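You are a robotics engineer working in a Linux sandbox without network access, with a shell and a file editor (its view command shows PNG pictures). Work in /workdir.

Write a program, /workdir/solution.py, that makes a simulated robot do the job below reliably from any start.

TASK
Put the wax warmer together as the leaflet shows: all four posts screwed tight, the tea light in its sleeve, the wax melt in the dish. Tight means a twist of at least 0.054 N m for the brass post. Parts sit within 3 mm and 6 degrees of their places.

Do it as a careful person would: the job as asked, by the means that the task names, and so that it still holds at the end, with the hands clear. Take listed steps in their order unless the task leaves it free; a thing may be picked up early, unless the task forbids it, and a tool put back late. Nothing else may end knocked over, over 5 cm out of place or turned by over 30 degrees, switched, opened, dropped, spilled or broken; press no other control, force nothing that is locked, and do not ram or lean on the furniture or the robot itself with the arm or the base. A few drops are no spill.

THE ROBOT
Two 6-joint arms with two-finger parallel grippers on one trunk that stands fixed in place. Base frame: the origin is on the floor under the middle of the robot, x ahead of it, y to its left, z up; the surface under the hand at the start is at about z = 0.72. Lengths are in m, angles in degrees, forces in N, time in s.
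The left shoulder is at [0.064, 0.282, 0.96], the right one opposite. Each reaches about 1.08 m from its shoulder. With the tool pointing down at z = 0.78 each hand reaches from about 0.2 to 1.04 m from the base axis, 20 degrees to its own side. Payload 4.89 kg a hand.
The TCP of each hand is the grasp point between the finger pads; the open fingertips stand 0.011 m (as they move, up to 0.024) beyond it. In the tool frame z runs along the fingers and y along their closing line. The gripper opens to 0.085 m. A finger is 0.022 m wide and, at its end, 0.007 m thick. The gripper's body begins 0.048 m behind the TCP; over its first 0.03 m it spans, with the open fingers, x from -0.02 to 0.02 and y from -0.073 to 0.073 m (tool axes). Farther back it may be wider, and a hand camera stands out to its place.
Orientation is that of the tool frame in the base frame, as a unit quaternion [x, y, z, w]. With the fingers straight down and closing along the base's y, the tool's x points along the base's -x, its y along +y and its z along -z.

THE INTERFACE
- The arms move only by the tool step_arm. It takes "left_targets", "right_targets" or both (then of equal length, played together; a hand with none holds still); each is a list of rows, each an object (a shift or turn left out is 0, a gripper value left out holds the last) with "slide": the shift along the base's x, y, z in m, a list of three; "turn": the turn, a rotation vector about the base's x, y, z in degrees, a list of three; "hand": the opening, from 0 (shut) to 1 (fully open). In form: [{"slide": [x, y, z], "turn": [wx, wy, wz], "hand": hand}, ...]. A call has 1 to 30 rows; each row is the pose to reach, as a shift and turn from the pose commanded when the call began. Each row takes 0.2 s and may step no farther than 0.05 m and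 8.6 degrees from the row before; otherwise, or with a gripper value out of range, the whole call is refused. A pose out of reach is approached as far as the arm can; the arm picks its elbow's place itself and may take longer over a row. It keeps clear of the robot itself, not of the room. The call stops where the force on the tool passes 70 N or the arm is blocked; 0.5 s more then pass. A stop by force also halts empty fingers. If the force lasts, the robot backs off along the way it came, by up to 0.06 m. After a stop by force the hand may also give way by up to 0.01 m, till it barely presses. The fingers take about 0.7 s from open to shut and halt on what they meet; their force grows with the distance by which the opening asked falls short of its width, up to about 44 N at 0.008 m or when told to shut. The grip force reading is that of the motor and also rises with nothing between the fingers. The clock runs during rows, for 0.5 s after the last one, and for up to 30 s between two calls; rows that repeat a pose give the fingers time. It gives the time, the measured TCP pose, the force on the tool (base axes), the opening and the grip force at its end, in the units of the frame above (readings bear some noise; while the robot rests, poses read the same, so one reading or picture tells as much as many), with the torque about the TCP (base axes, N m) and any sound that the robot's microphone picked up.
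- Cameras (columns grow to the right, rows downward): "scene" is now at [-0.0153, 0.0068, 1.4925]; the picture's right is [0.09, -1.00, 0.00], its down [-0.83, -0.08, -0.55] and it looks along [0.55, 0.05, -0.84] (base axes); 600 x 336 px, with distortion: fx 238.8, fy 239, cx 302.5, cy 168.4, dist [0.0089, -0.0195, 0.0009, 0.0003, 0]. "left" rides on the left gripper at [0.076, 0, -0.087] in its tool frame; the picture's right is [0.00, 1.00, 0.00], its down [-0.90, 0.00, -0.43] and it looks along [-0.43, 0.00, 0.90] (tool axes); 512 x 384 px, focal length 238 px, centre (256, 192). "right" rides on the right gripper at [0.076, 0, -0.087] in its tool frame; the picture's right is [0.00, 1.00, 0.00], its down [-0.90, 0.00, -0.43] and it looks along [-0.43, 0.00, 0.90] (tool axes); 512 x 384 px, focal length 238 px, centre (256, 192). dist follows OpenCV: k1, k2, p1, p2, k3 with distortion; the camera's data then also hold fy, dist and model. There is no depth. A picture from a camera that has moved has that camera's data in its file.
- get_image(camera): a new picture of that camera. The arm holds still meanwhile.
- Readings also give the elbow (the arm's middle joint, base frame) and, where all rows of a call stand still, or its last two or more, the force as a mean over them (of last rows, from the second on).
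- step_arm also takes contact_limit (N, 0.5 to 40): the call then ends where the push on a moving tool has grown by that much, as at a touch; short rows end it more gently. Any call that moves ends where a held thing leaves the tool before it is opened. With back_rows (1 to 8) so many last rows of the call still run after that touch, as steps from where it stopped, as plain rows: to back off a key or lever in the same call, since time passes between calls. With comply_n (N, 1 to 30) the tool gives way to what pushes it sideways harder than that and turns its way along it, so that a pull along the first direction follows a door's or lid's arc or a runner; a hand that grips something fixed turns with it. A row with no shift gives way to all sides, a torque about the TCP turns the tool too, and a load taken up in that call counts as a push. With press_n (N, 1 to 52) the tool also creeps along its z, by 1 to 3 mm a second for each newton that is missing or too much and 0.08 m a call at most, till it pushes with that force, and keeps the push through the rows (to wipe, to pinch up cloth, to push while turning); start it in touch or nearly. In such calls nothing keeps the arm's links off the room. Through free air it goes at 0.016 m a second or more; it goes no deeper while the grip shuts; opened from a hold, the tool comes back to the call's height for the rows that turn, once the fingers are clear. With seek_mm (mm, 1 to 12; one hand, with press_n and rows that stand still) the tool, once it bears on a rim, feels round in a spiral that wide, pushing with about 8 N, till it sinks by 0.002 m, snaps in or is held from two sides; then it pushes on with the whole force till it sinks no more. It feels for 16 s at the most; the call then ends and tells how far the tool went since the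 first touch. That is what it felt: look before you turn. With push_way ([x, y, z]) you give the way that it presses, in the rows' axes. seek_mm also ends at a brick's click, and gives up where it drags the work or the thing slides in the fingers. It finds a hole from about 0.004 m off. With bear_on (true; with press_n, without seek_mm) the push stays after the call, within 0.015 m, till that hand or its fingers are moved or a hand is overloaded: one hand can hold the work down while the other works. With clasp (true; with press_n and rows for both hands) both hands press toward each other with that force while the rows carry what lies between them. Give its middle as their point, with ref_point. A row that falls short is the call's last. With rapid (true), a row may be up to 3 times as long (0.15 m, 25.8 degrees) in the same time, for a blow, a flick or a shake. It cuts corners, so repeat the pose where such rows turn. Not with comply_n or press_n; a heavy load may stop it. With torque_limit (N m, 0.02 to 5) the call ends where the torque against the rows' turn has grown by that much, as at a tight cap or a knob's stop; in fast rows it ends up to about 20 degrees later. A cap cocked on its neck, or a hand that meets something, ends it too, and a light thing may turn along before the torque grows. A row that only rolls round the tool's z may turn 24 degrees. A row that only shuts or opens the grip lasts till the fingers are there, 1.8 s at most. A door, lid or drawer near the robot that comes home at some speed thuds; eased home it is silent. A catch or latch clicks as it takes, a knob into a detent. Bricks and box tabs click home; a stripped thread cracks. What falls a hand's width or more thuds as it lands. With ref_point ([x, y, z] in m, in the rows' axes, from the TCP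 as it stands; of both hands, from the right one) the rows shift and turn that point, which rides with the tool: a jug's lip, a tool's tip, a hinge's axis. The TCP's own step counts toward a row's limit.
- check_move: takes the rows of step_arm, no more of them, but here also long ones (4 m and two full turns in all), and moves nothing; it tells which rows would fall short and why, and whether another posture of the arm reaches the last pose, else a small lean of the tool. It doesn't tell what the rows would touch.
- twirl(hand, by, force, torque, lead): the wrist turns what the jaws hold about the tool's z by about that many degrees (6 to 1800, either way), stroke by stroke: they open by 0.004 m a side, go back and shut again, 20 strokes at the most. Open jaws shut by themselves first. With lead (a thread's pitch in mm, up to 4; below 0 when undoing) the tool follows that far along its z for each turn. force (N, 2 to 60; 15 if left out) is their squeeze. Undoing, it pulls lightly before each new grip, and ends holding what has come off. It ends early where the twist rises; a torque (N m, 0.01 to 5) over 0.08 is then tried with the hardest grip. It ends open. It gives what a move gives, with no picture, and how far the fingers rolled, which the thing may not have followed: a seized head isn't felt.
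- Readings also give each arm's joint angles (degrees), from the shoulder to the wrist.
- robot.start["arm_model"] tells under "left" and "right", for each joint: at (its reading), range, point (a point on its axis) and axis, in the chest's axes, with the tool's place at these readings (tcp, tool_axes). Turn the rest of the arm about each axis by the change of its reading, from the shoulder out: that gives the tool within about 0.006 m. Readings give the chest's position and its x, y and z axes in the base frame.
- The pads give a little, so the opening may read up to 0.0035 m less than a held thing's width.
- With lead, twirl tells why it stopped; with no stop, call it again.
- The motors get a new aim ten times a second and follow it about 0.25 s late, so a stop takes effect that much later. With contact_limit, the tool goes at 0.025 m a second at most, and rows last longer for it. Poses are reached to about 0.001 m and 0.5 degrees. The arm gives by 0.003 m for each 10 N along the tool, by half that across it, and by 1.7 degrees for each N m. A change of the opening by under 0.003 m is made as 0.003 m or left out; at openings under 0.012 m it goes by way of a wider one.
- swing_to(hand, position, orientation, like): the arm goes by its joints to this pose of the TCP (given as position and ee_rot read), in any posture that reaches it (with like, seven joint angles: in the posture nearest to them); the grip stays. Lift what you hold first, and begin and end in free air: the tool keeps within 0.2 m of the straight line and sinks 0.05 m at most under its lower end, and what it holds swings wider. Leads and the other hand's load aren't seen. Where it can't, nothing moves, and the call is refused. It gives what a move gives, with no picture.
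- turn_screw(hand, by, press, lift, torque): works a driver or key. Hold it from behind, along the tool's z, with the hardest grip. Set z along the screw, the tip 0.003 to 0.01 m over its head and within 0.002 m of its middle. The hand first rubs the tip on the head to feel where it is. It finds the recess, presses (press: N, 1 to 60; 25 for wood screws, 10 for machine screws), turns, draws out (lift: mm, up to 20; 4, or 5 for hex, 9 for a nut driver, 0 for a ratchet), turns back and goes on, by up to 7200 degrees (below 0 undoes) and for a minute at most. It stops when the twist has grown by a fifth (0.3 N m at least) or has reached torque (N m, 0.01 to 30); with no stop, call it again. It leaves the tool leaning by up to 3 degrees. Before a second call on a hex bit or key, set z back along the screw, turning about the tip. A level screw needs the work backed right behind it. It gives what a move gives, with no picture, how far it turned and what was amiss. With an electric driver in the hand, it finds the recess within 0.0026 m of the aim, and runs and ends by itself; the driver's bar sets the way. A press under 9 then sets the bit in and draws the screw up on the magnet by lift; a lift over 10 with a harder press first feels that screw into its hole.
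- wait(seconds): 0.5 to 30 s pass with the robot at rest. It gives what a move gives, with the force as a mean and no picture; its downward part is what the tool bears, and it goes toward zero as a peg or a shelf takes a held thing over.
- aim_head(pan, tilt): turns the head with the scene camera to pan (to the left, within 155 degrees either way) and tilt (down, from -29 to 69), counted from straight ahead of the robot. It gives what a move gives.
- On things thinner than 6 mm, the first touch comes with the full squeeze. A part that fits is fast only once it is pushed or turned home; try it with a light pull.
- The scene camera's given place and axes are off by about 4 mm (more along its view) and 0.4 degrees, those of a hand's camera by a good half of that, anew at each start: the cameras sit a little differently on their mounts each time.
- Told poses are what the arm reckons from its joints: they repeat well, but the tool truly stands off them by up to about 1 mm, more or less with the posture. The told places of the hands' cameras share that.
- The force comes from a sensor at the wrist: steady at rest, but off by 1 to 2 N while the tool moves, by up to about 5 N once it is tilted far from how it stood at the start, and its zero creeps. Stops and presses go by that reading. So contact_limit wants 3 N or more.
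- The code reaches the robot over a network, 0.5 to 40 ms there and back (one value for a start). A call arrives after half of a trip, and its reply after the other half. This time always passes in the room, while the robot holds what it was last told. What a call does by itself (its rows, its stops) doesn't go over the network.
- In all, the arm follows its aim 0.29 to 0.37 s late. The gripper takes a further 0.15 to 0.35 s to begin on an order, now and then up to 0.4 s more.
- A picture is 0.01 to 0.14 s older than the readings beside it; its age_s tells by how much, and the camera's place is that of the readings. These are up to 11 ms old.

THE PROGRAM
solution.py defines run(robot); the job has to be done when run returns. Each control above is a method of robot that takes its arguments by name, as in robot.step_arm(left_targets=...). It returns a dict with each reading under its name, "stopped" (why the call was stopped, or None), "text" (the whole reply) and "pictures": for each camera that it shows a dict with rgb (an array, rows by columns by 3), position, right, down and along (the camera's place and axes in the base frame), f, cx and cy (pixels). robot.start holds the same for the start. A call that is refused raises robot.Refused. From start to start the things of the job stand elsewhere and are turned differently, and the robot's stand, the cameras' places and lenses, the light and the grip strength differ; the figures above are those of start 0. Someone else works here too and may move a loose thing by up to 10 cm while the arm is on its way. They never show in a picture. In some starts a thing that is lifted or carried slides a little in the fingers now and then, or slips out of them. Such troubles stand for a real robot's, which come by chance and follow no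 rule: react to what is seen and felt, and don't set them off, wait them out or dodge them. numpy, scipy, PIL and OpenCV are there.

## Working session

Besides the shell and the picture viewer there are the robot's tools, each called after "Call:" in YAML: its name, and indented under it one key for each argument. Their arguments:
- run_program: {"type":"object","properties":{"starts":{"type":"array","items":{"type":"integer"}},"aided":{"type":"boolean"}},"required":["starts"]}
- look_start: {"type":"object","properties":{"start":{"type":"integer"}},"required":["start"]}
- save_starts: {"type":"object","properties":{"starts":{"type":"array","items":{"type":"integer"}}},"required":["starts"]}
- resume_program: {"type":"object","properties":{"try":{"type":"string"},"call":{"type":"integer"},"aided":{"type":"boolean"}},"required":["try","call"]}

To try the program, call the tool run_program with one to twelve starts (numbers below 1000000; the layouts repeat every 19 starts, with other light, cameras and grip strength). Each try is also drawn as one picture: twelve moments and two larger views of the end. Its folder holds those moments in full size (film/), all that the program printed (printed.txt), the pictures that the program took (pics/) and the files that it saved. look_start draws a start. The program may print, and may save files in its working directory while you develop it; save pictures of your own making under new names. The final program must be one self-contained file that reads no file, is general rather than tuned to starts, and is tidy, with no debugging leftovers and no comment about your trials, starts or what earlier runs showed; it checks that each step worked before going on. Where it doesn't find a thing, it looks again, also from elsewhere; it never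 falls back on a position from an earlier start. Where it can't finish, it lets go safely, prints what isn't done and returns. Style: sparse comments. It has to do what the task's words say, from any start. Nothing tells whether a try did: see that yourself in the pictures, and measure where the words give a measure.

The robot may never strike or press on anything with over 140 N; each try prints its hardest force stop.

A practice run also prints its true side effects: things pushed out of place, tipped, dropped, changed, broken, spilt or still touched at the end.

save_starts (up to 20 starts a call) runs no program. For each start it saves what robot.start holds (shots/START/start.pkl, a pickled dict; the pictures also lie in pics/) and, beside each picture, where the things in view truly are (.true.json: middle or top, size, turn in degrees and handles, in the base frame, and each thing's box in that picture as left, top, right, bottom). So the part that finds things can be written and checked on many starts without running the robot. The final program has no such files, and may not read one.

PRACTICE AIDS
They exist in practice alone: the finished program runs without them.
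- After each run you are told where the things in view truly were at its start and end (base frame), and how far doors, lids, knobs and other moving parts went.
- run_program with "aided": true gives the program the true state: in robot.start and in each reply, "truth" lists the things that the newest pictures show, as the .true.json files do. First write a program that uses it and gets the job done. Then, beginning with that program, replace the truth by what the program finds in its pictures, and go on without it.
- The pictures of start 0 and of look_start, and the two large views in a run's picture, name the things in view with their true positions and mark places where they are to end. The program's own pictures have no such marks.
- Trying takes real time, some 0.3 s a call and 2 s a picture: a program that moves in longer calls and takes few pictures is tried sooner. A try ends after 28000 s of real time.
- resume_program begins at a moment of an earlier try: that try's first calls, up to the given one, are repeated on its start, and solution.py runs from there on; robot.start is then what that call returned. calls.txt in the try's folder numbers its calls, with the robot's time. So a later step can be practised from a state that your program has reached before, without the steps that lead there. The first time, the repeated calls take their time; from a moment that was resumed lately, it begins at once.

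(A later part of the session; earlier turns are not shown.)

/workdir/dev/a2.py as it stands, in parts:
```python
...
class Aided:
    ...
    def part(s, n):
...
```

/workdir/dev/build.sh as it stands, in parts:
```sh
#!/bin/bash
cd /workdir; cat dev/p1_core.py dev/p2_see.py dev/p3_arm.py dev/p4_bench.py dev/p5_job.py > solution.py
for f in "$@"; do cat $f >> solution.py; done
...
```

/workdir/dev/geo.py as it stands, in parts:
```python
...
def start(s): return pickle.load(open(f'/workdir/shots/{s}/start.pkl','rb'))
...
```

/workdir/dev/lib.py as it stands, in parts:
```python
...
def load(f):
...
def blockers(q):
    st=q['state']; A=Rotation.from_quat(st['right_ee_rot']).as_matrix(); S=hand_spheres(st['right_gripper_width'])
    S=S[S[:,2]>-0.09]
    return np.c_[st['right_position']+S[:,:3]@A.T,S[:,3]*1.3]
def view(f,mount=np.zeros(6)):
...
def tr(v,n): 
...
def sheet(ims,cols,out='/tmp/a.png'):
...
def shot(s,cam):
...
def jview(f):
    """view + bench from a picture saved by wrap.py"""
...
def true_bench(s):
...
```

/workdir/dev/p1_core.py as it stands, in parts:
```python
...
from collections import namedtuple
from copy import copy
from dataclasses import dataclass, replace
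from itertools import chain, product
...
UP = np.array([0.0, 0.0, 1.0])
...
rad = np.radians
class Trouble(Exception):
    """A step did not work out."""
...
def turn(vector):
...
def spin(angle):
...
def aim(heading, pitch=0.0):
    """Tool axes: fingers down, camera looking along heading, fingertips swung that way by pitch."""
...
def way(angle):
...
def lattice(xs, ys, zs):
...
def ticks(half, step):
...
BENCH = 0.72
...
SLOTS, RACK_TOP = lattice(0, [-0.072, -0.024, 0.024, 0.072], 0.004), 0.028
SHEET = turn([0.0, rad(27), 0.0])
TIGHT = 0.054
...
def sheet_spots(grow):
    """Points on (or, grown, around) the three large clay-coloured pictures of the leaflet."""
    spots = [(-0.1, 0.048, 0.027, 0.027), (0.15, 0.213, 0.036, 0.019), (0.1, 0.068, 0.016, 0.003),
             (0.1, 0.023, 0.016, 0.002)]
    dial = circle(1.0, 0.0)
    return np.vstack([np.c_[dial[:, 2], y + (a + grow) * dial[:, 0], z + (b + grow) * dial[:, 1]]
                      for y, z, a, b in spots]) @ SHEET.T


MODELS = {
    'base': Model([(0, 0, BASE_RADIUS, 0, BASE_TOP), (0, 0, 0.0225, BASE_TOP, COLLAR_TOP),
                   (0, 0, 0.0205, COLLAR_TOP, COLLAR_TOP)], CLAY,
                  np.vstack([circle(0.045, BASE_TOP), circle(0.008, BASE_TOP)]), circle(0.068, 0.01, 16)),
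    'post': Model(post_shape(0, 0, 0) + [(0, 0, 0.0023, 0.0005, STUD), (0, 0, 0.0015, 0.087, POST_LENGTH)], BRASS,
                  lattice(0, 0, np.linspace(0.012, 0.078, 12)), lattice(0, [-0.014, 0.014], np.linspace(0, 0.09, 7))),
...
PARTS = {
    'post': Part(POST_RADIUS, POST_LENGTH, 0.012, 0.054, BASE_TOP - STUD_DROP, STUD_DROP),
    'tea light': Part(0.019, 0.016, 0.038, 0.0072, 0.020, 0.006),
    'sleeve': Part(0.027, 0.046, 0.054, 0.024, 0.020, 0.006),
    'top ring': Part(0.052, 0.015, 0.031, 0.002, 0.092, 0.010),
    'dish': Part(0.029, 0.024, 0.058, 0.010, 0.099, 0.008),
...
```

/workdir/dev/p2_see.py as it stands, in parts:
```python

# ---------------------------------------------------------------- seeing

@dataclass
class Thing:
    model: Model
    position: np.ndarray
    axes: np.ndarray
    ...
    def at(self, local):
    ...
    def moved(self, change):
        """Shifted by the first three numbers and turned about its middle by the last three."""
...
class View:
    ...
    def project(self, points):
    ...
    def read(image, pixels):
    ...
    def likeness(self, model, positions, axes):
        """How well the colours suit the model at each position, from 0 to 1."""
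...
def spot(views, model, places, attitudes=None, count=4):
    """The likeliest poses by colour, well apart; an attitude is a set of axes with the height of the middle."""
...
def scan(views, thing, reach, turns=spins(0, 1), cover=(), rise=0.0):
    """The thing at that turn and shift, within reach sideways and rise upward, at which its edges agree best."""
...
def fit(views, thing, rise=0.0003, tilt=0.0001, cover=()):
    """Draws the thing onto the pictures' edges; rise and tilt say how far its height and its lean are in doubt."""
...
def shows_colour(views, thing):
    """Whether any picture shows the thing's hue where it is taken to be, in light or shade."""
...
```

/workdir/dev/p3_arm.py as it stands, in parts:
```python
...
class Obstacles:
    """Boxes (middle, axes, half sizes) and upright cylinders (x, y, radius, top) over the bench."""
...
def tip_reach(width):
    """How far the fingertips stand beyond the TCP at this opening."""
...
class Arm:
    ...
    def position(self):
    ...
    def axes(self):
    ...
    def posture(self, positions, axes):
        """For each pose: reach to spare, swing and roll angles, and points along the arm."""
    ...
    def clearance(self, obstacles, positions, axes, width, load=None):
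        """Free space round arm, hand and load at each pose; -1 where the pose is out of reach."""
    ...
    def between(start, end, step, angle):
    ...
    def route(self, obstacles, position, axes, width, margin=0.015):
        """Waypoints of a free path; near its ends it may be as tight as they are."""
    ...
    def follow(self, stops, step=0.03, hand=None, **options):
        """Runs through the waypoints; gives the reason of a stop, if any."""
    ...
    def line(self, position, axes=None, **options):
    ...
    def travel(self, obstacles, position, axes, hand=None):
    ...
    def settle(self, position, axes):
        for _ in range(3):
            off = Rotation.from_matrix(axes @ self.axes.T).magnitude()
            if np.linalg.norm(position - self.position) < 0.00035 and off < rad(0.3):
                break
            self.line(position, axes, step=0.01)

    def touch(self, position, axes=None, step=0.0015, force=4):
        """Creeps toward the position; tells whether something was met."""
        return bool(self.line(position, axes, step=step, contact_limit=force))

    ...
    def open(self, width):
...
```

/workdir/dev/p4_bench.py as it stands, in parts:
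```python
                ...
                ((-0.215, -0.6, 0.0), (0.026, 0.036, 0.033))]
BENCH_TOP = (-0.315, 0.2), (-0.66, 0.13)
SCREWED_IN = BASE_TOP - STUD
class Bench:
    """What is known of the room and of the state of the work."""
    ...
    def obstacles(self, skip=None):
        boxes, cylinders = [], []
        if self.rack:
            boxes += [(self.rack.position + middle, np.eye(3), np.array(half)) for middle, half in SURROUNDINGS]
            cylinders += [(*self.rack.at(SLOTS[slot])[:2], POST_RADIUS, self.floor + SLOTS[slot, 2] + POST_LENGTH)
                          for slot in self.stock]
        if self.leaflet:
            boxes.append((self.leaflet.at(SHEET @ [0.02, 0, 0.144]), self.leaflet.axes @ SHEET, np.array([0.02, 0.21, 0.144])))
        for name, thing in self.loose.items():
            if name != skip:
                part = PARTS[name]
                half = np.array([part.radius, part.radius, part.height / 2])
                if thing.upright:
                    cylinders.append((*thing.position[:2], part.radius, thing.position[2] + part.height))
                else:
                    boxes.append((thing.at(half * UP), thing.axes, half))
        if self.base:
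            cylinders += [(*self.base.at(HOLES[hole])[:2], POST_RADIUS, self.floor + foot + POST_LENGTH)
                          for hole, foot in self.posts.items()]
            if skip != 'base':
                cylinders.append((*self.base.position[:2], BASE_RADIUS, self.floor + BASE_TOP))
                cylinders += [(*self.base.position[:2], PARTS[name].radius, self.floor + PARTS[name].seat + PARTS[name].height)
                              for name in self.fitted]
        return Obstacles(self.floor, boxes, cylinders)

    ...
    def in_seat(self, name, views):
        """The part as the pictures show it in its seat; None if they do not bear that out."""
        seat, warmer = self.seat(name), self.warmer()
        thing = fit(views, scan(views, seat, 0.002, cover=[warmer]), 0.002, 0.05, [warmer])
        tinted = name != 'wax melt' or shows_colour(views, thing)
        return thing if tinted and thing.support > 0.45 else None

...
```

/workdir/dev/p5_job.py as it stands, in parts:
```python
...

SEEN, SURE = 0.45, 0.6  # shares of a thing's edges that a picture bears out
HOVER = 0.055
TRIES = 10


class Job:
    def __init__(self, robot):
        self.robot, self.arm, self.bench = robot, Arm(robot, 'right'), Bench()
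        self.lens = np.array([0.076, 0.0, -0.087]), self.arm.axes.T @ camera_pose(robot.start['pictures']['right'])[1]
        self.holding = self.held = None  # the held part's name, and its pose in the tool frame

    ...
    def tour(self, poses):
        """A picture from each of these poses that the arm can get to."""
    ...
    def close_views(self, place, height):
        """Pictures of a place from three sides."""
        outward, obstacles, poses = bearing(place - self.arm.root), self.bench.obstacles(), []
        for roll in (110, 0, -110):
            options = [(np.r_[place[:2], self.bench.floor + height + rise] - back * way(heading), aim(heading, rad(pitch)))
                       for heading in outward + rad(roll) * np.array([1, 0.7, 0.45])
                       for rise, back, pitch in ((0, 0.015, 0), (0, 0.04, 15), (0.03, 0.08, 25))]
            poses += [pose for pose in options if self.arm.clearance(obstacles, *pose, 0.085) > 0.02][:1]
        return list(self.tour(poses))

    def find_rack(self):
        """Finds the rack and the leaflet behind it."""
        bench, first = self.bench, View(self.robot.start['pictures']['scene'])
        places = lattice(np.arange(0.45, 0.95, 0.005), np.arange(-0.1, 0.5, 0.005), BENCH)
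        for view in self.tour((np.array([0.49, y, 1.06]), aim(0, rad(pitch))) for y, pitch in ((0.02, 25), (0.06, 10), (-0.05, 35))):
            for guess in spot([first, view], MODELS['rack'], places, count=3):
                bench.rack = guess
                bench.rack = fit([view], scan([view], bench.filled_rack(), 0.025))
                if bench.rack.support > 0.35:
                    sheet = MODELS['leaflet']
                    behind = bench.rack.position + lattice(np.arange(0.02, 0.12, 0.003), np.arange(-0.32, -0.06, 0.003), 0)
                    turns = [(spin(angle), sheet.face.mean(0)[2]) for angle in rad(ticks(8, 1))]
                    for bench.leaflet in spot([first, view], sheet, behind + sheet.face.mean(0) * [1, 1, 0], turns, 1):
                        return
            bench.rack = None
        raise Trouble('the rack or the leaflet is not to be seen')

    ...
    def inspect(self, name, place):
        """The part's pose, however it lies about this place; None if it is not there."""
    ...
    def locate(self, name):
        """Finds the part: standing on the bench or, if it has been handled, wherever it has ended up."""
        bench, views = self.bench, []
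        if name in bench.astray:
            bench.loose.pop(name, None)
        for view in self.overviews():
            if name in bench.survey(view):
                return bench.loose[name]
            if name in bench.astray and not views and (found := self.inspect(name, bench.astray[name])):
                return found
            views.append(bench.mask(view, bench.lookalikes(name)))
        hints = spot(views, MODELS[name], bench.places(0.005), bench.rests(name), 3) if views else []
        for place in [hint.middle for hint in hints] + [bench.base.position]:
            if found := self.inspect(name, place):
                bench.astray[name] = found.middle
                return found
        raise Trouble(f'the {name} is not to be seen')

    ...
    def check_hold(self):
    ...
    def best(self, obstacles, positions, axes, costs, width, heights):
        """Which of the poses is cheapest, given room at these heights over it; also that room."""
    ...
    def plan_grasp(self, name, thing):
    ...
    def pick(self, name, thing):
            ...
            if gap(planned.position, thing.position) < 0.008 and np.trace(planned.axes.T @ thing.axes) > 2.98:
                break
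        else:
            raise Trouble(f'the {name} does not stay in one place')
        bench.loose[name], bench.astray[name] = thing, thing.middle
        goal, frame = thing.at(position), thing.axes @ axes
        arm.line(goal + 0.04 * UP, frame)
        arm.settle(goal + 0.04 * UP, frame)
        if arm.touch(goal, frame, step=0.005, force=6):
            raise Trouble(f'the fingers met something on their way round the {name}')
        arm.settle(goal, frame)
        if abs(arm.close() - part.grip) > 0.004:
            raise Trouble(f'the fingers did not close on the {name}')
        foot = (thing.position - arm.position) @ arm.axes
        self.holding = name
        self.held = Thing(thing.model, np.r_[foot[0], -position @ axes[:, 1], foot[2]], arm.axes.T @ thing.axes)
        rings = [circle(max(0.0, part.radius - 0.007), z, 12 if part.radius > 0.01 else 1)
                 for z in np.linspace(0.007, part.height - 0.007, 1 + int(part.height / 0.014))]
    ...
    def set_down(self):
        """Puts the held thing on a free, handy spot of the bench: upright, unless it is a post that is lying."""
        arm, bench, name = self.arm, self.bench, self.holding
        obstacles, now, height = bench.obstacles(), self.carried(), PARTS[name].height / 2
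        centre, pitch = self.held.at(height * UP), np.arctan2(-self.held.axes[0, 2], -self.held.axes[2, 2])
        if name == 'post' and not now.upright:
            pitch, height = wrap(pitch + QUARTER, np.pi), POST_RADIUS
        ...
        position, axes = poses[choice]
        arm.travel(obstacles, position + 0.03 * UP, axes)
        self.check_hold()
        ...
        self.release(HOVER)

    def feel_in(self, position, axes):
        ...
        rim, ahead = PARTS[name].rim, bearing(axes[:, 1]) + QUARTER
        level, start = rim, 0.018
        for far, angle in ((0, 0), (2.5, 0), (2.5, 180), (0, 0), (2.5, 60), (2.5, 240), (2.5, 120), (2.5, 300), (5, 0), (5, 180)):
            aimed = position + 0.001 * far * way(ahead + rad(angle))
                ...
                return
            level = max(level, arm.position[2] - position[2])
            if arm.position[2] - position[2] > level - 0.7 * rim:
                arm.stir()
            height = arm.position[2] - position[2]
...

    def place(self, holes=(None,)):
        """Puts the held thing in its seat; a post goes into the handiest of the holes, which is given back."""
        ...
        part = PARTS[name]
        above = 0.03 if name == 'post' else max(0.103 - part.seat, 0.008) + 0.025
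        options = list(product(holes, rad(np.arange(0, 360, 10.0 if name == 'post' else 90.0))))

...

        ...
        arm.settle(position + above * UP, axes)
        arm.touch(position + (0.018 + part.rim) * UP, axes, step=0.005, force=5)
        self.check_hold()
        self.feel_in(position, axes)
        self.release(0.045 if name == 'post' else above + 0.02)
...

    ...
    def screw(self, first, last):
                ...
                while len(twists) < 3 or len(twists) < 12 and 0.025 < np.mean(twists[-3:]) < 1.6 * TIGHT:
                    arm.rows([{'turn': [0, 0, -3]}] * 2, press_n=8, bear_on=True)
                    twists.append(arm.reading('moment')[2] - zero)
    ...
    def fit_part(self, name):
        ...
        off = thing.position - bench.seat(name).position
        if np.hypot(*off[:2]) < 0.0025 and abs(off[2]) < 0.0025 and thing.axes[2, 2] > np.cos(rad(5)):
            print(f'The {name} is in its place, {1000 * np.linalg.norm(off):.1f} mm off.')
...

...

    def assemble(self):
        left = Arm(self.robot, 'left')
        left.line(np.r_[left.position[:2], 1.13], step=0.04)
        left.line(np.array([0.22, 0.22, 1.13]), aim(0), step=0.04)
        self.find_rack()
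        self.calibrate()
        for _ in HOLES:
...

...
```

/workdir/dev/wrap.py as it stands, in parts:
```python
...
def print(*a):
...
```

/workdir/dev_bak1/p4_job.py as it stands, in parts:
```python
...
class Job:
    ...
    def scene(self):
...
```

```bash
cd /workdir && cat > /tmp/leaf.py <<'E'
exec(open('/workdir/dev/lib.py').read())
np.set_printoptions(precision=1,linewidth=250)
for d in sorted(glob.glob('runs/022_*')):
    f=sorted(glob.glob(d+'/*fit_part_locate.pkl'))[0]
    v,b=jview(f); L=tr(v,'wax warmer leaflet')[0]
    T=Thing(MODELS['leaflet'],np.r_[L['centre'][:2],0.72]-0.094*way(rad(L['yaw']+90)),spin(rad(L['yaw']+90)))
    C=[[0,0.21,0],[0,-0.21,0]]
    sheet_=MODELS['leaflet']
    places=b.leaflet.position+lattice(ticks(0.02,0.002),ticks(0.02,0.002),0)
    sc=np.array([v.likeness(sheet_,places,spin(a)) for a in rad(ticks(8,0.5))])
    k,n=np.unravel_index(sc.argmax(),sc.shape); N=Thing(sheet_,places[n],spin(rad(ticks(8,0.5))[k]))
    print(d[-2:],L['yaw']+90,'old',((b.leaflet.at(C)-T.at(C))[:,:2]*1000).ravel(),'%.2f'%b.leaflet.support,'new',((N.at(C)-T.at(C))[:,:2]*1000).ravel(),'%.2f'%sc.max())
E
python3 /tmp/leaf.py
```

```text
49 2.0 old [13.2  2.2 -1.5  2. ] 0.44 new [ 9.4  0.2 -1.6 -0. ] 0.57
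50 -4.0 old [-1.5 -2.2 -1.5 -2.2] 0.41 new [ 0.3 -0.4 -3.4 -0.1] 0.63
51 2.0 old [8.9 3.7 1.5 3.5] 0.42 new [5.  1.6 1.4 1.5] 0.63
52 -5.0 old [ 2.2 -0.1 -5.1  0.6] 0.40 new [ 2.4  2.1 -1.3  2.4] 0.62
53 0.0 old [ 6.7  5.5 -0.6  5.5] 0.43 new [10.6 -0.6 -0.4 -0.4] 0.57
54 0.0 old [ 1.6  2.5 -5.8  2.5] 0.38 new [ 1.7  0.5 -1.9  0.5] 0.57
55 -1.0 old [ 1.1 -2.8  1.1 -2.8] 0.42 new [ 2.9  1.2 -0.8  1.3] 0.63
56 -1.0 old [8.1 8.3 0.8 8.5] 0.50 new [4.4 2.4 4.4 2.4] 0.65
57 -4.0 old [ 5.9 -0.3 -1.4  0.3] 0.47 new [ 0.3 -0.   0.3 -0. ] 0.44
59 0.0 old [-1.9 -1.1 -9.2 -1. ] 0.45 new [ 2.3  0.9 -1.4  0.9] 0.65
60 -1.0 old [-1.4 -2.5 -1.4 -2.5] 0.47 new [-1.4 -0.5 -1.4 -0.5] 0.58
61 1.0 old [ 7.8 -1.7 -6.8 -1.7] 0.47 new [4.4 0.3 0.7 0.3] 0.60
```

```bash
cd /workdir && cat > /tmp/far2.py <<'E'
exec(open('/workdir/dev/lib.py').read())
np.set_printoptions(precision=0,linewidth=250)
b=true_bench(49); b.stock=[]; b.posts={h:SCREWED_IN for h in range(4)}
class Rb: start=pickle.load(open('shots/49/start.pkl','rb'))
j=Job(Rb); j.bench=b; T=b.loose['tea light']; part=PARTS['tea light']; arm=j.arm
for dy in (0.03,0.02,0.01,0,-0.01):
    print(dy,np.array([j.plan_grasp('tea light',T.moved(np.r_[dx,dy,0,0,0,0])).room for dx in (-0.035,-0.03,-0.02,-0.01,0)])*1000)
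F=[(h,p) for h in range(-180,180,5) for p in range(0,55,5)]
for off in (0,0.008):
    A=np.array([aim(rad(h),rad(p)) for h,p in F])
    P=np.array([T.at(0.016*UP)-off*way(rad(h))-tip_reach(0)*a[:,2]+0.011*a[:,0]*(p>0) for (h,p),a in zip(F,A)])
    c,r=j.best(b.obstacles('tea light'),P,A,np.array([0.04*p for h,p in F]),0.0,(0,HOVER)); print(off,F[c],r)
E
python3 /tmp/far2.py
```

```text
0.03 [  5.   1.   3. -11. -23.]
0.02 [  5.   4.  -1.  -7. -11.]
0.01 [  4.   2.   1.  -5. -17.]
0 [ -4.  -3.   1.  -1. -14.]
-0.01 [-5. -4. -5. -7. -9.]
0 (30, 35) 0.005879408116541106
0.008 (30, 30) 0.00851919082374104
```

```bash
cd /workdir && cat > /tmp/rect.py <<'E'
exec(open('/workdir/dev/lib.py').read())
ims=[]
for d,k in (('runs/022_start49','000*'),('runs/022_start49','019*'),('runs/022_start54','018*'),('runs/022_start59','018*')):
    f=glob.glob(d+'/'+k)[0]; v,b=jview(f); v2,_=jview(sorted(glob.glob(d+'/*fit_part_locate.pkl'))[0])
    st=v.q['state']; A=Rotation.from_quat(st['right_ee_rot']).as_matrix(); ln=v2.q['lens']; v.position,v.axes=st['right_position']+A@ln[0],A@ln[1]
    L=tr(v2,'wax warmer leaflet')[0]
    T=Thing(MODELS['leaflet'],np.r_[L['centre'][:2],v2.q['job']['floor']]-0.094*way(rad(L['yaw']+90)),spin(rad(L['yaw']+90)))
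    Y,Z=np.meshgrid(np.arange(0.24,-0.24,-0.0006),np.arange(0.32,-0.04,-0.0006))
    P=T.at(np.stack([0*Y,Y,Z],-1)@SHEET.T); im=v.read(v.q['rgb'],v.project(P))[...,::-1].copy()
    for z in np.arange(-0.02,0.31,0.02):
        r=int((0.32-z)/0.0006); cv2.line(im,(0,r),(25,r),(0,255,0),1); cv2.putText(im,'%d'%round(z*1000),(0,r-2),0,0.35,(0,0,255),1)
    for y in (-0.21,0.21):
        c=int((0.24-y)/0.0006); cv2.line(im,(c,560),(c,600),(0,255,0),1)
    ims.append(im)
    g=im.mean(2)[:,560:700] if '019' not in k else im.mean(2)[:,90:140]
    pr=np.median(g,1); z=Z[:,0]
    from scipy.signal import find_peaks
    print(d,k,'dark lines',z[find_peaks(-pr,prominence=10)[0]]*1000,'edges',z[find_peaks(np.abs(np.gradient(pr)),height=3)[0]]*1000)
sheet(ims,2)
E
python3 /tmp/rect.py
```

```text
runs/022_start49 000* dark lines [294.8 264.8 227.6 226.4 205.4 193.4 183.2  96.8  11.    0.8] edges [295.4 293.  291.2 265.4 263.6 233.  228.8 211.4 209.6 206.6 204.2 203.  194.  192.2 191.  183.8 181.4  98.   95.6  12.8  10.4   5. ]
runs/022_start49 019* dark lines [95.6 93.8 11.6  4.4] edges [142.4 140.6 122.  117.8 102.8  99.2  96.2  95.   93.2  12.2  11.    4.4   0.8 -11.2]
runs/022_start54 018* dark lines [200.  180.8  94.4  51.2  -2.8] edges [233.  221.  218.6 210.2 206.6 199.4 191.6 189.8 188.  179.6  95.6  93.2  69.8  67.4  65.   42.2  39.8  35.    1.4]
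runs/022_start59 018* dark lines [10.4  1.4] edges [92.6 88.4 67.4 62.6 11.6  9.8  3.8]
```

View /tmp/a.png

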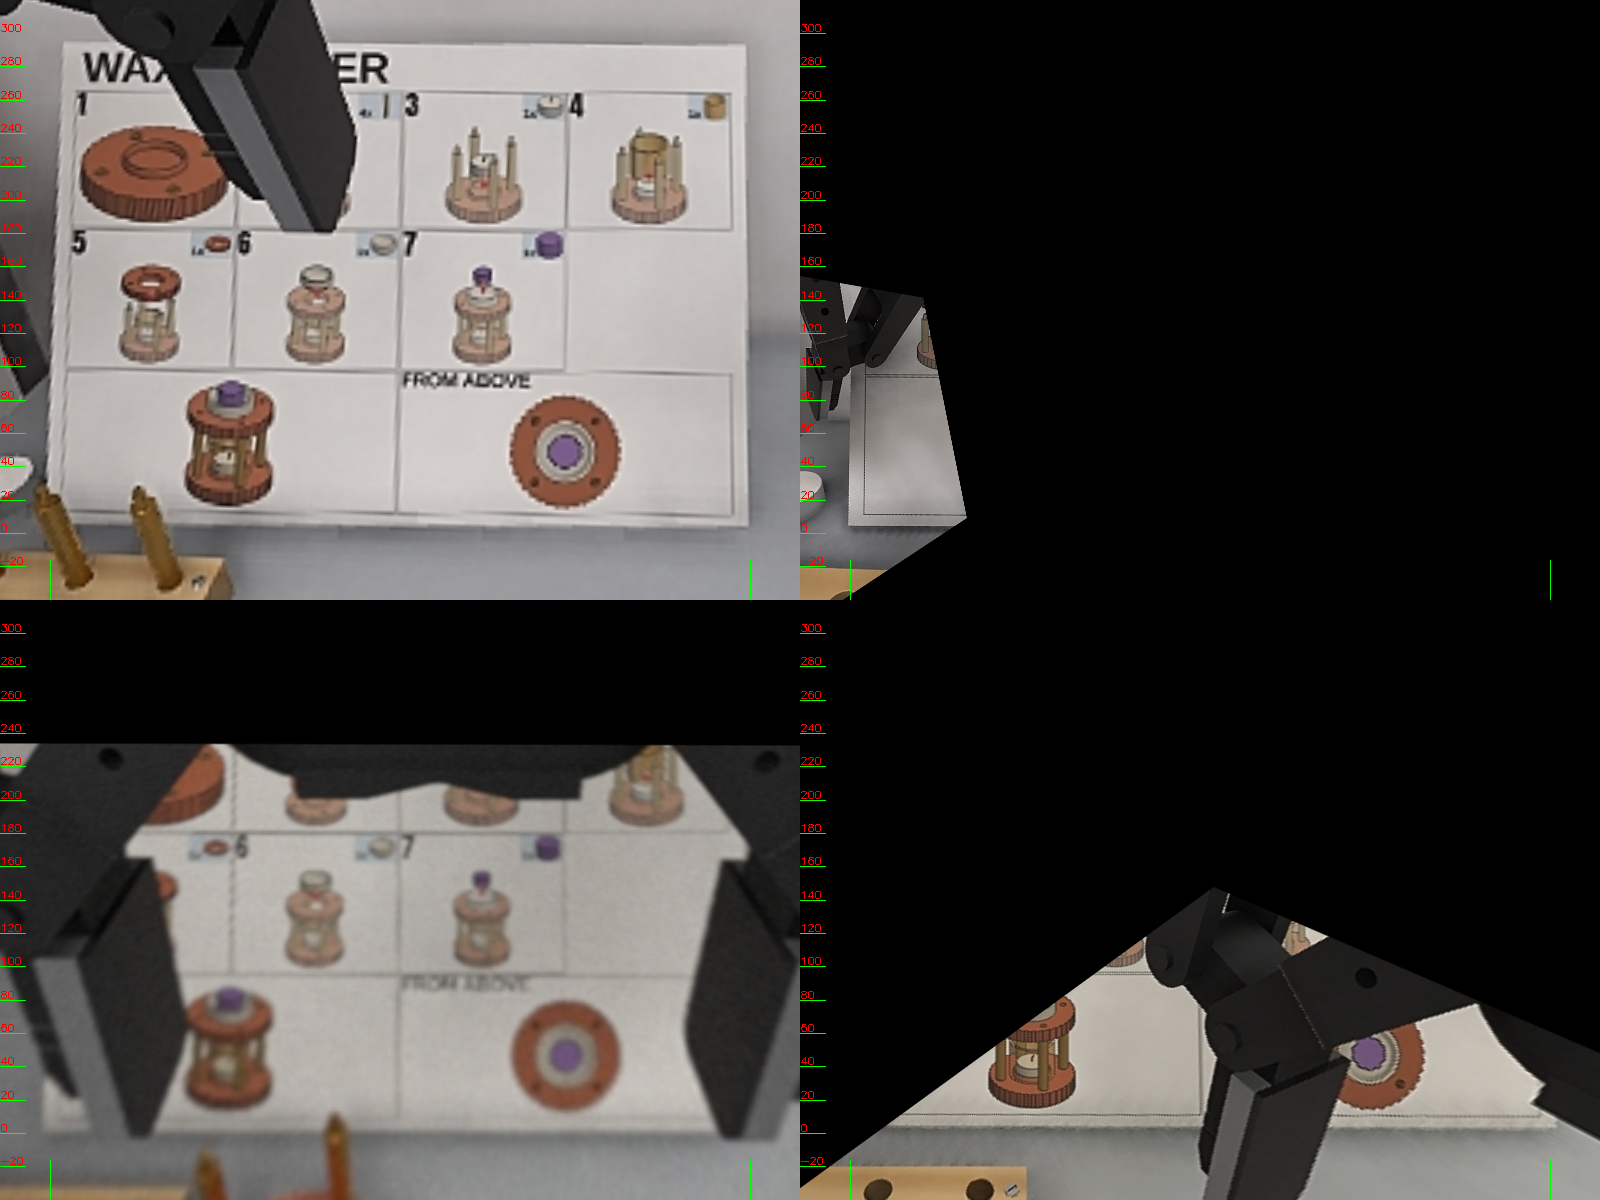

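```bash
cd /workdir && cat > /tmp/rect.py <<'E'
exec(open('/workdir/dev/lib.py').read())
np.set_printoptions(precision=0)
SHEET=turn([0,rad(30),0])
ims=[]; rows=[]
for d in sorted(glob.glob('runs/022_*')):
  v2,_=jview(sorted(glob.glob(d+'/*fit_part_locate.pkl'))[0])
  for f in (glob.glob(d+'/000*')[0],v2.f):
    v,b=jview(f)
    st=v.q['state']; A=Rotation.from_quat(st['right_ee_rot']).as_matrix(); ln=v2.q['lens']; v.position,v.axes=st['right_position']+A@ln[0],A@ln[1]
    L=tr(v2,'wax warmer leaflet')[0]
    T=Thing(MODELS['leaflet'],np.r_[L['centre'][:2],v2.q['job']['floor']]-0.094*way(rad(L['yaw']+90)),spin(rad(L['yaw']+90)))
    Y,Z=np.meshgrid(np.arange(0.24,-0.24,-0.0006),np.arange(0.32,-0.04,-0.0006))
    P=T.at(np.stack([0*Y,Y,Z],-1)@SHEET.T); px=v.project(P); im=v.read(v.q['rgb'],px)[...,::-1].copy()
    t=v.read(v.tint,px); m=(t[...,0]>0.33)&(t[...,1]<-0.15)
    out=[]
    for y,z in ((-0.1,0.048),(0.15,0.215),(0.1,0.05)):
        w=m&(abs(Y-y)<0.06)&(abs(Z-z)<0.05)&(Z>0.01)
        out+=[np.quantile(Y[w],.003),np.quantile(Y[w],.997),np.quantile(Z[w],.003),np.quantile(Z[w],.997)] if w.sum()>500 else [np.nan]*4
    print(d[-2:],f.split('/')[-1][:3],np.array(out)*1000)
    if len(ims)<4:
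      for z in np.arange(-0.02,0.31,0.02):
        r=int((0.32-z)/0.0006); cv2.line(im,(0,r),(25,r),(0,255,0),1); cv2.putText(im,'%d'%round(z*1000),(0,r-2),0,0.35,(0,0,255),1)
      for y in (-0.21,0.21):
        c=int((0.24-y)/0.0006); cv2.line(im,(c,0),(c,600),(0,255,0),1)
      ims.append(im)
sheet([cv2.resize(i,None,fx=.7,fy=.7,interpolation=cv2.INTER_AREA) for i in ims],2)
E
python3 /tmp/rect.py
```

```text
49 000 [-130.  -68.   18.   80.  110.  197.  172.  244.   80.  154.   12.   82.]
49 018 [-131.  -68.   17.   79.  107.  197.  170.  239.   79.  110.   19.   82.]
50 000 [-133.  -72.   16.   78.  107.  125.  171.  260.   76.  124.   18.   79.]
50 018 [-122.  -72.   16.   78.  106.  189.  170.  226.   76.  124.   17.   79.]
51 000 [-130.  -69.   20.   81.  110.  146.  194.  262.   79.  126.   21.   82.]
51 018 [-131.  -70.   18.   79.  108.  148.  173.  221.   79.  125.   20.   82.]
52 000 [-131.  -70.   15.   76.  110.  194.  188.  258.   79.  126.   18.   79.]
52 027 [-131.  -69.   17.   78.  110.  188.  172.  232.   80.  127.   19.   81.]
53 000 [-130.  -70.   19.   79.   nan   nan   nan   nan   80.  126.   20.   80.]
53 018 [-131.  -70.   18.   79.  108.  197.  170.  238.   79.  103.   19.   80.]
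54 000 [-130.  -70.   16.   75.  112.  184.  188.  239.   80.  158.   12.   75.]
54 018 [-130.  -70.   16.   76.  111.  154.  187.  233.   80.  128.   17.   77.]
55 000 [-133.  -71.   19.   80.  110.  195.  173.  242.   77.  124.   19.   81.]
55 019 [-131.  -44.   11.   80.  108.  154.  171.  227.   78.  126.   19.   81.]
56 000 [-130.  -69.   19.   81.  110.  197.  174.  243.   78.  127.   21.   82.]
56 018 [-131.  -69.   19.   81.  109.  187.  172.  234.   79.  127.   20.   83.]
57 000 [-131.  -71.   18.   77.  110.  194.  189.  257.   79.  125.   18.   78.]
57 024 [-131.  -71.   18.   78.  123.  158.  211.  240.   90.  123.   18.   42.]
59 000 [-132.  -70.   16.   78.  107.  158.  172.  260.   77.  125.   18.   81.]
59 028 [-133.  -70.   15.   78.  106.  139.  169.  226.   77.  125.   18.   81.]
60 000 [-132.  -73.   16.   76.  110.  169.  187.  255.   79.  124.   16.   75.]
60 018 [-131.  -71.   16.   76.  110.  155.  186.  232.   79.  127.   16.   76.]
61 000 [-132.  -71.   17.   78.  108.  193.  189.  259.   78.  124.   19.   80.]
61 018 [-131.  -71.   18.   78.  107.  136.  171.  225.   79.  121.   19.   79.]
```

```bash
cd /workdir && cp -r dev dev_bak3 && python3 - <<'E'
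import re
p='dev/p1_core.py'; s=open(p).read()
s=s.replace("SHEET = turn([0.0, rad(27), 0.0])","SHEET, SHEET_HALF = turn([0.0, rad(30), 0.0]), np.array([0.005, 0.21, 0.1485])")
s=s.replace("""spots = [(-0.1, 0.048, 0.027, 0.027), (0.15, 0.213, 0.036, 0.019), (0.1, 0.068, 0.016, 0.003),
             (0.1, 0.023, 0.016, 0.002)]""","""spots = [(-0.1, 0.048, 0.027, 0.027), (0.153, 0.214, 0.036, 0.019), (0.102, 0.068, 0.016, 0.003),
             (0.102, 0.023, 0.016, 0.002)]""")
open(p,'w').write(s)
E
cat > /tmp/leaf.py <<'E'
exec(open('/workdir/dev/lib.py').read())
np.set_printoptions(precision=1,linewidth=250)
E=[]
for d in sorted(glob.glob('runs/022_*')):
    v2,b2=jview(sorted(glob.glob(d+'/*fit_part_locate.pkl'))[0]); L=tr(v2,'wax warmer leaflet')[0]
    v,_=jview(glob.glob(d+'/000*')[0]); s=int(d.split('start')[1])
    sc=sorted(glob.glob(d+'/pics/*scene.png'))
    if os.path.exists(f'shots/{s}'): first=shot(s,'scene')
    else: first=None
    T=Thing(MODELS['leaflet'],np.r_[L['centre'][:2],0.72]-0.094*way(rad(L['yaw']+90)),spin(rad(L['yaw']+90)))
    C=[[0,0.21,0],[0,-0.21,0]]
    sh=MODELS['leaflet']; rk=b2.rack.position*[1,1,0]+[0,0,BENCH]
    behind = rk + lattice(np.arange(0.02, 0.12, 0.003), np.arange(-0.32, -0.06, 0.003), 0)
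    turns = [(spin(angle), sh.face.mean(0)[2]) for angle in rad(ticks(8, 1))]
    e=[]
    for vs in ([first,v] if first else [v],[v]):
        N=spot(vs,sh,behind+sh.face.mean(0)*[1,1,0],turns,1)[0]; e+=list(((N.at(C)-T.at(C))[:,:2]*1000).ravel()[:3])+[N.support]
    print(s,bool(first),np.array(e)); E.append(e)
print(np.mean(E,0),np.std(E,0))
E
python3 /tmp/leaf.py
```

```text
49 True [ 8.8  0.9  1.4  0.4  5.8  3.9 -1.6  0.6]
50 False [-1.8 -2.9 -9.1  0.6 -1.8 -2.9 -9.1  0.6]
51 False [9.5 3.4 2.2 0.6 9.5 3.4 2.2 0.6]
52 False [ 1.9 -2.3 -5.4  0.6  1.9 -2.3 -5.4  0.6]
53 False [ 6.1  1.9 -1.2  0.5  6.1  1.9 -1.2  0.5]
54 False [ 2.1  0.6 -5.2  0.5  2.1  0.6 -5.2  0.5]
55 False [-1.5 -2.1 -1.5  0.6 -1.5 -2.1 -1.5  0.6]
56 False [4.4 5.8 4.4 0.6 4.4 5.8 4.4 0.6]
57 False [ 5.2 -1.8 -2.1  0.6  5.2 -1.8 -2.1  0.6]
59 False [-5.2 -4.2 -5.2  0.6 -5.2 -4.2 -5.2  0.6]
60 False [-2.9 -1.3 -2.9  0.6 -2.9 -1.3 -2.9  0.6]
61 False [ 3.9 -1.6 -3.4  0.6  3.9 -1.6 -3.4  0.6]
[ 2.5 -0.3 -2.3  0.6  2.3 -0.1 -2.6  0.6] [4.5 2.8 3.6 0.1 4.2 3.  3.4 0. ]
```

```bash
cd /workdir && python3 - <<'E'
def sub(p,a,b,n=1):
    s=open(p).read(); assert s.count(a)>=1,(p,a); assert n==0 or s.count(a)==n,(p,a,s.count(a)); open(p,'w').write(s.replace(a,b))
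sub('dev/p1_core.py',"SHEET, SHEET_HALF = turn([0.0, rad(30), 0.0]), np.array([0.005, 0.21, 0.1485])","SHEET, SHEET_HALF = turn([0.0, rad(30), 0.0]), np.array([0.02, 0.21, 0.149])")
sub('dev/p4_bench.py',"boxes.append((self.leaflet.at(SHEET @ [0.02, 0, 0.144]), self.leaflet.axes @ SHEET, np.array([0.02, 0.21, 0.144])))",
 "boxes.append((self.leaflet.at(SHEET @ (SHEET_HALF * [1, 0, 1])), self.leaflet.axes @ SHEET, SHEET_HALF))")
sub('dev/p4_bench.py',"""        thing = fit(views, scan(views, seat, 0.002, cover=[warmer]), 0.002, 0.05, [warmer])
        tinted = name != 'wax melt' or shows_colour(views, thing)
        return thing if tinted and thing.support > 0.45 else None""",
"""        thing = fit(views, scan(views, seat, 0.008, cover=[warmer]), 0.002, 0.05, [warmer])
        return thing if thing.support > SEEN and (name == 'sleeve' or shows_colour(views, thing)) else None""")
sub('dev/p5_job.py',"SEEN, SURE = 0.45, 0.6  # shares of a thing's edges that a picture bears out\n","")
sub('dev/p2_see.py',"# ---------------------------------------------------------------- seeing\n\n","# ---------------------------------------------------------------- seeing\n\nSEEN, SURE = 0.45, 0.6  # shares of a thing's edges that a picture bears out\n\n\n")
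sub('dev/p3_arm.py',"""                break
            self.line(position, axes, step=0.01)
""","""                break
            self.line(position, axes, step=0.01)
        if np.linalg.norm(position - self.position) > 0.003:
            raise Trouble('the arm falls short')
""")
J='dev/p5_job.py'
sub(J,"""            options = [(np.r_[place[:2], self.bench.floor + height + rise] - back * way(heading), aim(heading, rad(pitch)))
                       for heading in outward + rad(roll) * np.array([1, 0.7, 0.45])
                       for rise, back, pitch in ((0, 0.015, 0), (0, 0.04, 15), (0.03, 0.08, 25))]
""","""            options = [(np.r_[place[:2], self.bench.floor + height + rise] - back * way(heading), aim(heading, rad(pitch)))
                       for stances in (((0, 0.015, 0), (0, 0.04, 15), (0.03, 0.08, 25)), ((0.02, 0.13, 35),))
                       for heading in outward + rad(roll) * np.array([1, 0.7, 0.45, 0.25][:6 - len(stances)])
                       for rise, back, pitch in stances]
""")
E
python3 - <<'E'
exec(open('/workdir/dev/lib.py').read())
import time
for d in sorted(glob.glob('shots/*'),key=lambda s:int(s.split('/')[1])):
    s=int(d.split('/')[1])
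    class Rb: start=pickle.load(open(d+'/start.pkl','rb'))
    L=Arm(Rb,'left'); e=L.posture(L.position[None],L.axes[None])[3][0,0]-Rb.start['left_elbow']
    b=true_bench(s%19); O=b.obstacles()
    L.state=dict(L.state); L.state['left_position']=np.r_[L.position[:2],1.13]
    c=L.clearance(O,L.position,L.axes,0.085)[0]; t=time.time()
    try:
        st=L.route(O,np.array([0.22,0.26,1.27]),aim(0),0.085); 
        m=min(L.clearance(O,*L.between(a,b_,0.01,0.1),0.085).min() for a,b_ in zip(st,st[1:])); r='%d min %.3f'%(len(st),m)
    except NoWay as x: r=x
    if c<0.05 or not str(r).startswith('2 ') or m<0.04: print(s,e*1000,L.position,'start %.3f'%c,r,'%.1f'%(time.time()-t))
E
```

```text
0 [-0.58  6.72  0.53] [0.37 0.29 1.13] start 0.041 2 min 0.041 0.0
1 [ 1.46  6.78 -0.28] [0.42 0.21 1.13] start 0.023 2 min 0.023 0.0
2 [ 1.13  6.85 -0.24] [0.42 0.22 1.13] start 0.015 2 min 0.015 0.0
3 [ 0.75  7.25 -0.09] [0.4  0.26 1.13] start 0.043 2 min 0.043 0.0
4 [ 0.3   6.61 -0.2 ] [0.38 0.28 1.13] start 0.018 2 min 0.018 0.0
5 [-0.62  7.09 -0.1 ] [0.37 0.29 1.13] start 0.021 2 min 0.021 0.0
7 [-0.7   6.43 -0.36] [0.49 0.38 1.13] start 0.010 2 min 0.010 0.0
8 [-0.23  7.17 -0.46] [0.48 0.3  1.13] start 0.035 2 min 0.035 0.0
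9 [1.21 6.64 0.2 ] [0.42 0.22 1.13] start 0.012 2 min 0.012 0.0
11 [-1.31  7.24 -0.04] [0.43 0.36 1.13] start 0.034 2 min 0.034 0.0
12 [-1.38  6.94  0.56] [0.43 0.36 1.13] start 0.034 2 min 0.034 0.0
13 [-1.47  6.45 -0.53] [0.51 0.37 1.13] start -0.021 2 min -0.021 0.0
14 [ 2.27  6.52 -0.37] [0.32 0.21 1.13] start 0.043 2 min 0.043 0.0
15 [-1.04  6.52 -0.11] [0.5  0.34 1.13] start 0.008 2 min 0.008 0.0
17 [-1.47  6.35 -0.31] [0.42 0.38 1.13] start 0.023 2 min 0.023 0.0
20 [-5.63  4.15  0.48] [0.37 0.63 1.13] start -0.019 2 min -0.019 0.0
31 [-2.79  6.27 -0.31] [0.38 0.41 1.13] start 0.010 2 min 0.010 0.0
32 [-0.43  6.89 -0.34] [0.47 0.31 1.13] start 0.041 2 min 0.041 0.0
33 [ 1.85  7.08 -0.08] [0.33 0.21 1.13] start 0.036 2 min 0.036 0.0
34 [0.35 7.33 0.54] [0.49 0.27 1.13] start 0.014 2 min 0.014 0.0
35 [-0.74  6.97 -0.38] [0.45 0.34 1.13] start -0.010 2 min -0.010 0.0
37 [-1.41  6.29 -0.01] [0.41 0.38 1.13] start 0.016 2 min 0.016 0.0
38 [-1.45  6.77 -0.45] [0.34 0.33 1.13] start 0.020 2 min 0.020 0.0
39 [ 1.67  6.45 -0.1 ] [0.53 0.2  1.13] start 0.016 4 min 0.016 0.0
40 [-0.33  6.72 -0.03] [0.39 0.28 1.13] start 0.024 2 min 0.024 0.0
41 [-0.62  6.91 -0.29] [0.38 0.28 1.13] start 0.022 2 min 0.022 0.0
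42 [0.88 7.1  0.46] [0.39 0.28 1.13] start 0.017 2 min 0.017 0.0
43 [ 0.53  7.2  -0.08] [0.38 0.28 1.13] start 0.023 2 min 0.023 0.0
46 [-5.45  3.55  0.41] [0.29 0.54 1.13] start 0.085 4 min 0.085 0.0
47 [ 0.59  7.48 -0.46] [0.4  0.25 1.13] start 0.038 2 min 0.038 0.0
48 [-1.14  7.4   0.17] [0.46 0.31 1.13] start 0.025 2 min 0.025 0.0
49 [-2.08  6.6   0.34] [0.48 0.44 1.13] start -0.037 2 min -0.037 0.0
58 [ 1.28  6.64 -0.73] [0.52 0.2  1.13] start 0.014 4 min 0.014 0.0
62 [0.76 6.62 0.66] [0.4  0.26 1.13] start 0.037 2 min 0.037 0.0
63 [-1.28  6.79 -0.23] [0.45 0.33 1.13] start 0.014 2 min 0.014 0.0
65 [0.72 7.37 0.1 ] [0.52 0.21 1.13] start 0.006 2 min 0.006 0.0
66 [-6.92  2.01 -0.18] [0.23 0.57 1.13] start 0.090 4 min 0.075 0.0
67 [ 0.06  7.31 -0.58] [0.49 0.27 1.13] start 0.027 2 min 0.027 0.0
68 [-2.74  7.22  0.31] [0.39 0.4  1.13] start 0.001 2 min 0.001 0.0
69 [-2.8   6.39  0.07] [0.47 0.44 1.13] start -0.045 2 min -0.045 0.0
70 [-0.35  6.93  0.27] [0.45 0.34 1.13] start 0.010 2 min 0.010 0.0
72 [0.69 6.75 0.5 ] [0.5  0.25 1.13] start 0.000 2 min 0.000 0.0
76 [-0.96  7.04  0.15] [0.34 0.33 1.13] start 0.020 2 min 0.020 0.0
77 [-5.86  3.53  0.52] [0.37 0.63 1.13] start -0.016 2 min -0.016 0.0
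78 [ 0.98  6.49 -0.24] [0.41 0.23 1.13] start 0.023 2 min 0.023 0.0
79 [0.33 7.6  0.3 ] [0.39 0.27 1.13] start 0.034 2 min 0.034 0.0
87 [-0.96  7.47 -0.27] [0.42 0.37 1.13] start 0.031 2 min 0.031 0.0
```

```bash
cd /workdir && python3 - <<'E'
def sub(p,a,b,n=1):
    s=open(p).read(); assert s.count(a)>=1,(p,a); assert n==0 or s.count(a)==n,(p,a,s.count(a)); open(p,'w').write(s.replace(a,b))
J='dev/p5_job.py'
sub(J,"""            options = [(np.r_[place[:2], self.bench.floor + height + rise] - back * way(heading), aim(heading, rad(pitch)))
                       for stances in (((0, 0.015, 0), (0, 0.04, 15), (0.03, 0.08, 25)), ((0.02, 0.13, 35),))
                       for heading in outward + rad(roll) * np.array([1, 0.7, 0.45, 0.25][:6 - len(stances)])
                       for rise, back, pitch in stances]
""","""            headings = outward + rad(roll) * np.array([1, 0.7, 0.45, 0.25])
            stances = chain(product(headings[:3], ((0, 0.015, 0), (0, 0.04, 15), (0.03, 0.08, 25))),
                            product(headings, [(0.02, 0.13, 35)]))
            options = [(np.r_[place[:2], self.bench.floor + height + rise] - back * way(heading), aim(heading, rad(pitch)))
                       for heading, (rise, back, pitch) in stances]
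""")
sub(J,"""        for view in self.tour((np.array([0.49, y, 1.06]), aim(0, rad(pitch))) for y, pitch in ((0.02, 25), (0.06, 10), (-0.05, 35))):
""","""        beside = min(0.02, self.left.position[1] - 0.25)
        stations = (0.49, beside, 25), (0.45, beside + 0.03, 10), (0.49, beside - 0.07, 35)
        for view in self.tour((np.array([x, y, 1.06]), aim(0, rad(pitch))) for x, y, pitch in stations):
""")
sub(J,"""        self.robot, self.arm, self.bench = robot, Arm(robot, 'right'), Bench()
""","""        self.robot, self.arm, self.left, self.bench = robot, Arm(robot, 'right'), Arm(robot, 'left'), Bench()
""")
sub(J,"""    def assemble(self):
        left = Arm(self.robot, 'left')
        left.line(np.r_[left.position[:2], 1.13], step=0.04)
        left.line(np.array([0.22, 0.22, 1.13]), aim(0), step=0.04)
        self.find_rack()
""","""    def park_left(self):
        \"\"\"Takes the idle arm round the shelf's front and out of the other's way.\"\"\"
        middle, half = np.array(SHELF_FRONT)
        shelf = Obstacles(self.bench.floor, [(self.bench.rack.position + middle, np.eye(3), half)])
        with suppress(NoWay):
            self.left.follow(self.left.route(shelf, PARKED, aim(0), self.left.width, margin=0.04), contact_limit=8)

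    def assemble(self):
        self.left.line(np.r_[self.left.position[:2], 1.13], step=0.04)
        self.find_rack()
        self.park_left()
""")
sub(J,"HOVER = 0.055\n","HOVER = 0.055\nPARKED = np.array([0.22, 0.26, 1.27])\n")
sub('dev/p1_core.py',"from copy import copy\n","from contextlib import suppress\nfrom copy import copy\n")
sub('dev/p4_bench.py',"BENCH_TOP = ","SHELF_FRONT = (-0.21, 0.462, 0.28), (0.013, 0.3, 1.0)\nBENCH_TOP = ")
# locate
sub(J,"""            if name in bench.astray and not views and (found := self.inspect(name, bench.astray[name])):
                return found
""","""            if name in bench.astray and not views:
                if found := self.inspect(name, bench.astray[name]):
                    return found
                if name != 'post':
                    del bench.astray[name]
""")
# slides
sub(J,"arm.travel(obstacles, position + 0.03 * UP, axes)","arm.travel(obstacles, position + 0.045 * UP, axes)")
sub(J,"""        level, start = rim, 0.018
""","""        levels, start = [rim], 0.018
""")
sub(J,"""            level = max(level, arm.position[2] - position[2])
            if arm.position[2] - position[2] > level - 0.7 * rim:
""","""            levels.append(arm.position[2] - position[2])
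            level = max(levels[-3:])
            if levels[-1] > level - 0.7 * rim:
""")
sub(J,"""        arm.touch(position + (0.018 + part.rim) * UP, axes, step=0.005, force=5)
        self.check_hold()
""","""        if arm.touch(position + 0.018 * UP, axes, step=0.005, force=5):
            raise Trouble(f'the {name} met something over its seat')
        self.check_hold()
""")
sub(J,"above = 0.03 if name == 'post'","above = 0.04 if name == 'post'")
sub('dev/drop.py',"above = 0.03 if name == 'post'","above = 0.04 if name == 'post'")
sub(J,"[{'turn': [0, 0, -3]}] * 2, press_n=8, bear_on=True","[{'turn': [0, 0, -3]}] * 2, press_n=4, bear_on=True")
sub(J,"abs(off[2]) < 0.0025 and","abs(off[2]) < 0.003 and")
sub(J,"""        if arm.touch(goal, frame, step=0.005, force=6):
            raise Trouble(f'the fingers met""","""        if arm.touch(goal, frame, step=0.005, force=6) and np.linalg.norm(goal - arm.position) > 0.003:
            raise Trouble(f'the fingers met""")
E
python3 - <<'E'
exec(open('/workdir/dev/lib.py').read())
import time
for d in sorted(glob.glob('shots/*'),key=lambda s:int(s.split('/')[1])):
    s=int(d.split('/')[1])
    class Rb: start=pickle.load(open(d+'/start.pkl','rb'))
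    L=Arm(Rb,'left')
    b=true_bench(s%19); m,h=np.array(SHELF_FRONT); O=Obstacles(0.72,[(b.rack.position+m,np.eye(3),h)])
    L.state=dict(L.state); L.state['left_position']=np.r_[L.position[:2],1.13]
    c=L.clearance(O,L.position,L.axes,0.085)[0]; t=time.time()
    try:
        st=L.route(O,PARKED,aim(0),0.085,margin=0.04); 
        m=min(L.clearance(O,*L.between(a,b_,0.01,0.1),0.085).min() for a,b_ in zip(st,st[1:])); r='%d min %.3f %s'%(len(st),m,np.array(st[1:-1]).ravel())
    except NoWay as x: r=x
    if not str(r).startswith('2 ') or m<0.015: print(s,L.position,(L.position-b.rack.position)[:2],'start %.3f'%c,r,'%.1f'%(time.time()-t))
E
```

```text
4 [0.38 0.28 1.13] [-0.21  0.07] start 0.018 4 min 0.018 [0.27 0.24 1.27 0.08 0.05 0.03 0.22 0.29 1.28 0.11 0.08 0.04] 0.0
13 [0.51 0.37 1.13] [-0.18  0.1 ] start -0.000 3 min -0.000 [ 0.51  0.28  1.14 -0.07 -0.22 -0.2 ] 0.1
15 [0.5  0.34 1.13] [-0.19  0.08] start 0.008 2 min 0.008 [] 0.0
20 [0.37 0.63 1.13] [-0.27  0.37] start -0.012 2 min -0.012 [] 0.0
35 [0.45 0.34 1.13] [-0.24  0.12] start -0.007 2 min -0.007 [] 0.0
39 [0.53 0.2  1.13] [-0.11 -0.07] start 0.017 4 min 0.017 [ 0.42  0.18  1.23  0.11 -0.01  0.23  0.25  0.26  1.24  0.01  0.03 -0.24] 0.0
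42 [0.39 0.28 1.13] [-0.2   0.06] start 0.023 4 min 0.023 [0.27 0.24 1.27 0.08 0.05 0.03 0.23 0.29 1.28 0.11 0.08 0.04] 0.0
46 [0.29 0.54 1.13] [-0.4   0.28] start 0.115 4 min 0.115 [0.26 0.27 1.27 0.08 0.05 0.03 0.22 0.31 1.28 0.11 0.08 0.04] 0.0
49 [0.48 0.44 1.13] [-0.16  0.12] start 0.003 3 min 0.003 [ 0.48  0.34  1.14 -0.07 -0.22 -0.2 ] 0.1
58 [0.52 0.2  1.13] [-0.12 -0.07] start 0.015 4 min 0.015 [ 0.42  0.18  1.23  0.11 -0.01  0.23  0.25  0.26  1.24  0.01  0.03 -0.24] 0.0
63 [0.45 0.33 1.13] [-0.19  0.07] start 0.014 2 min 0.014 [] 0.0
65 [0.52 0.21 1.13] [-0.17 -0.05] start 0.008 2 min 0.008 [] 0.0
66 [0.23 0.57 1.13] [-0.41  0.35] start 0.122 4 min 0.081 [ 0.24  0.34  1.23 -0.06  0.17 -0.1   0.21  0.3   1.25 -0.    0.06 -0.09] 0.0
68 [0.39 0.4  1.13] [-0.25  0.09] start 0.008 2 min 0.008 [] 0.0
69 [0.47 0.44 1.13] [-0.17  0.13] start -0.009 5 min -0.009 [ 0.46  0.4   1.16 -0.02  0.02 -0.19  0.34  0.36  1.22  0.04 -0.29  0.04  0.24  0.27  1.27  0.    0.03 -0.04] 0.0
70 [0.45 0.34 1.13] [-0.24  0.07] start 0.013 2 min 0.013 [] 0.0
72 [0.5  0.25 1.13] [-0.19 -0.01] start 0.007 2 min 0.007 [] 0.0
77 [0.37 0.63 1.13] [-0.27  0.37] start -0.009 2 min -0.009 [] 0.0
```

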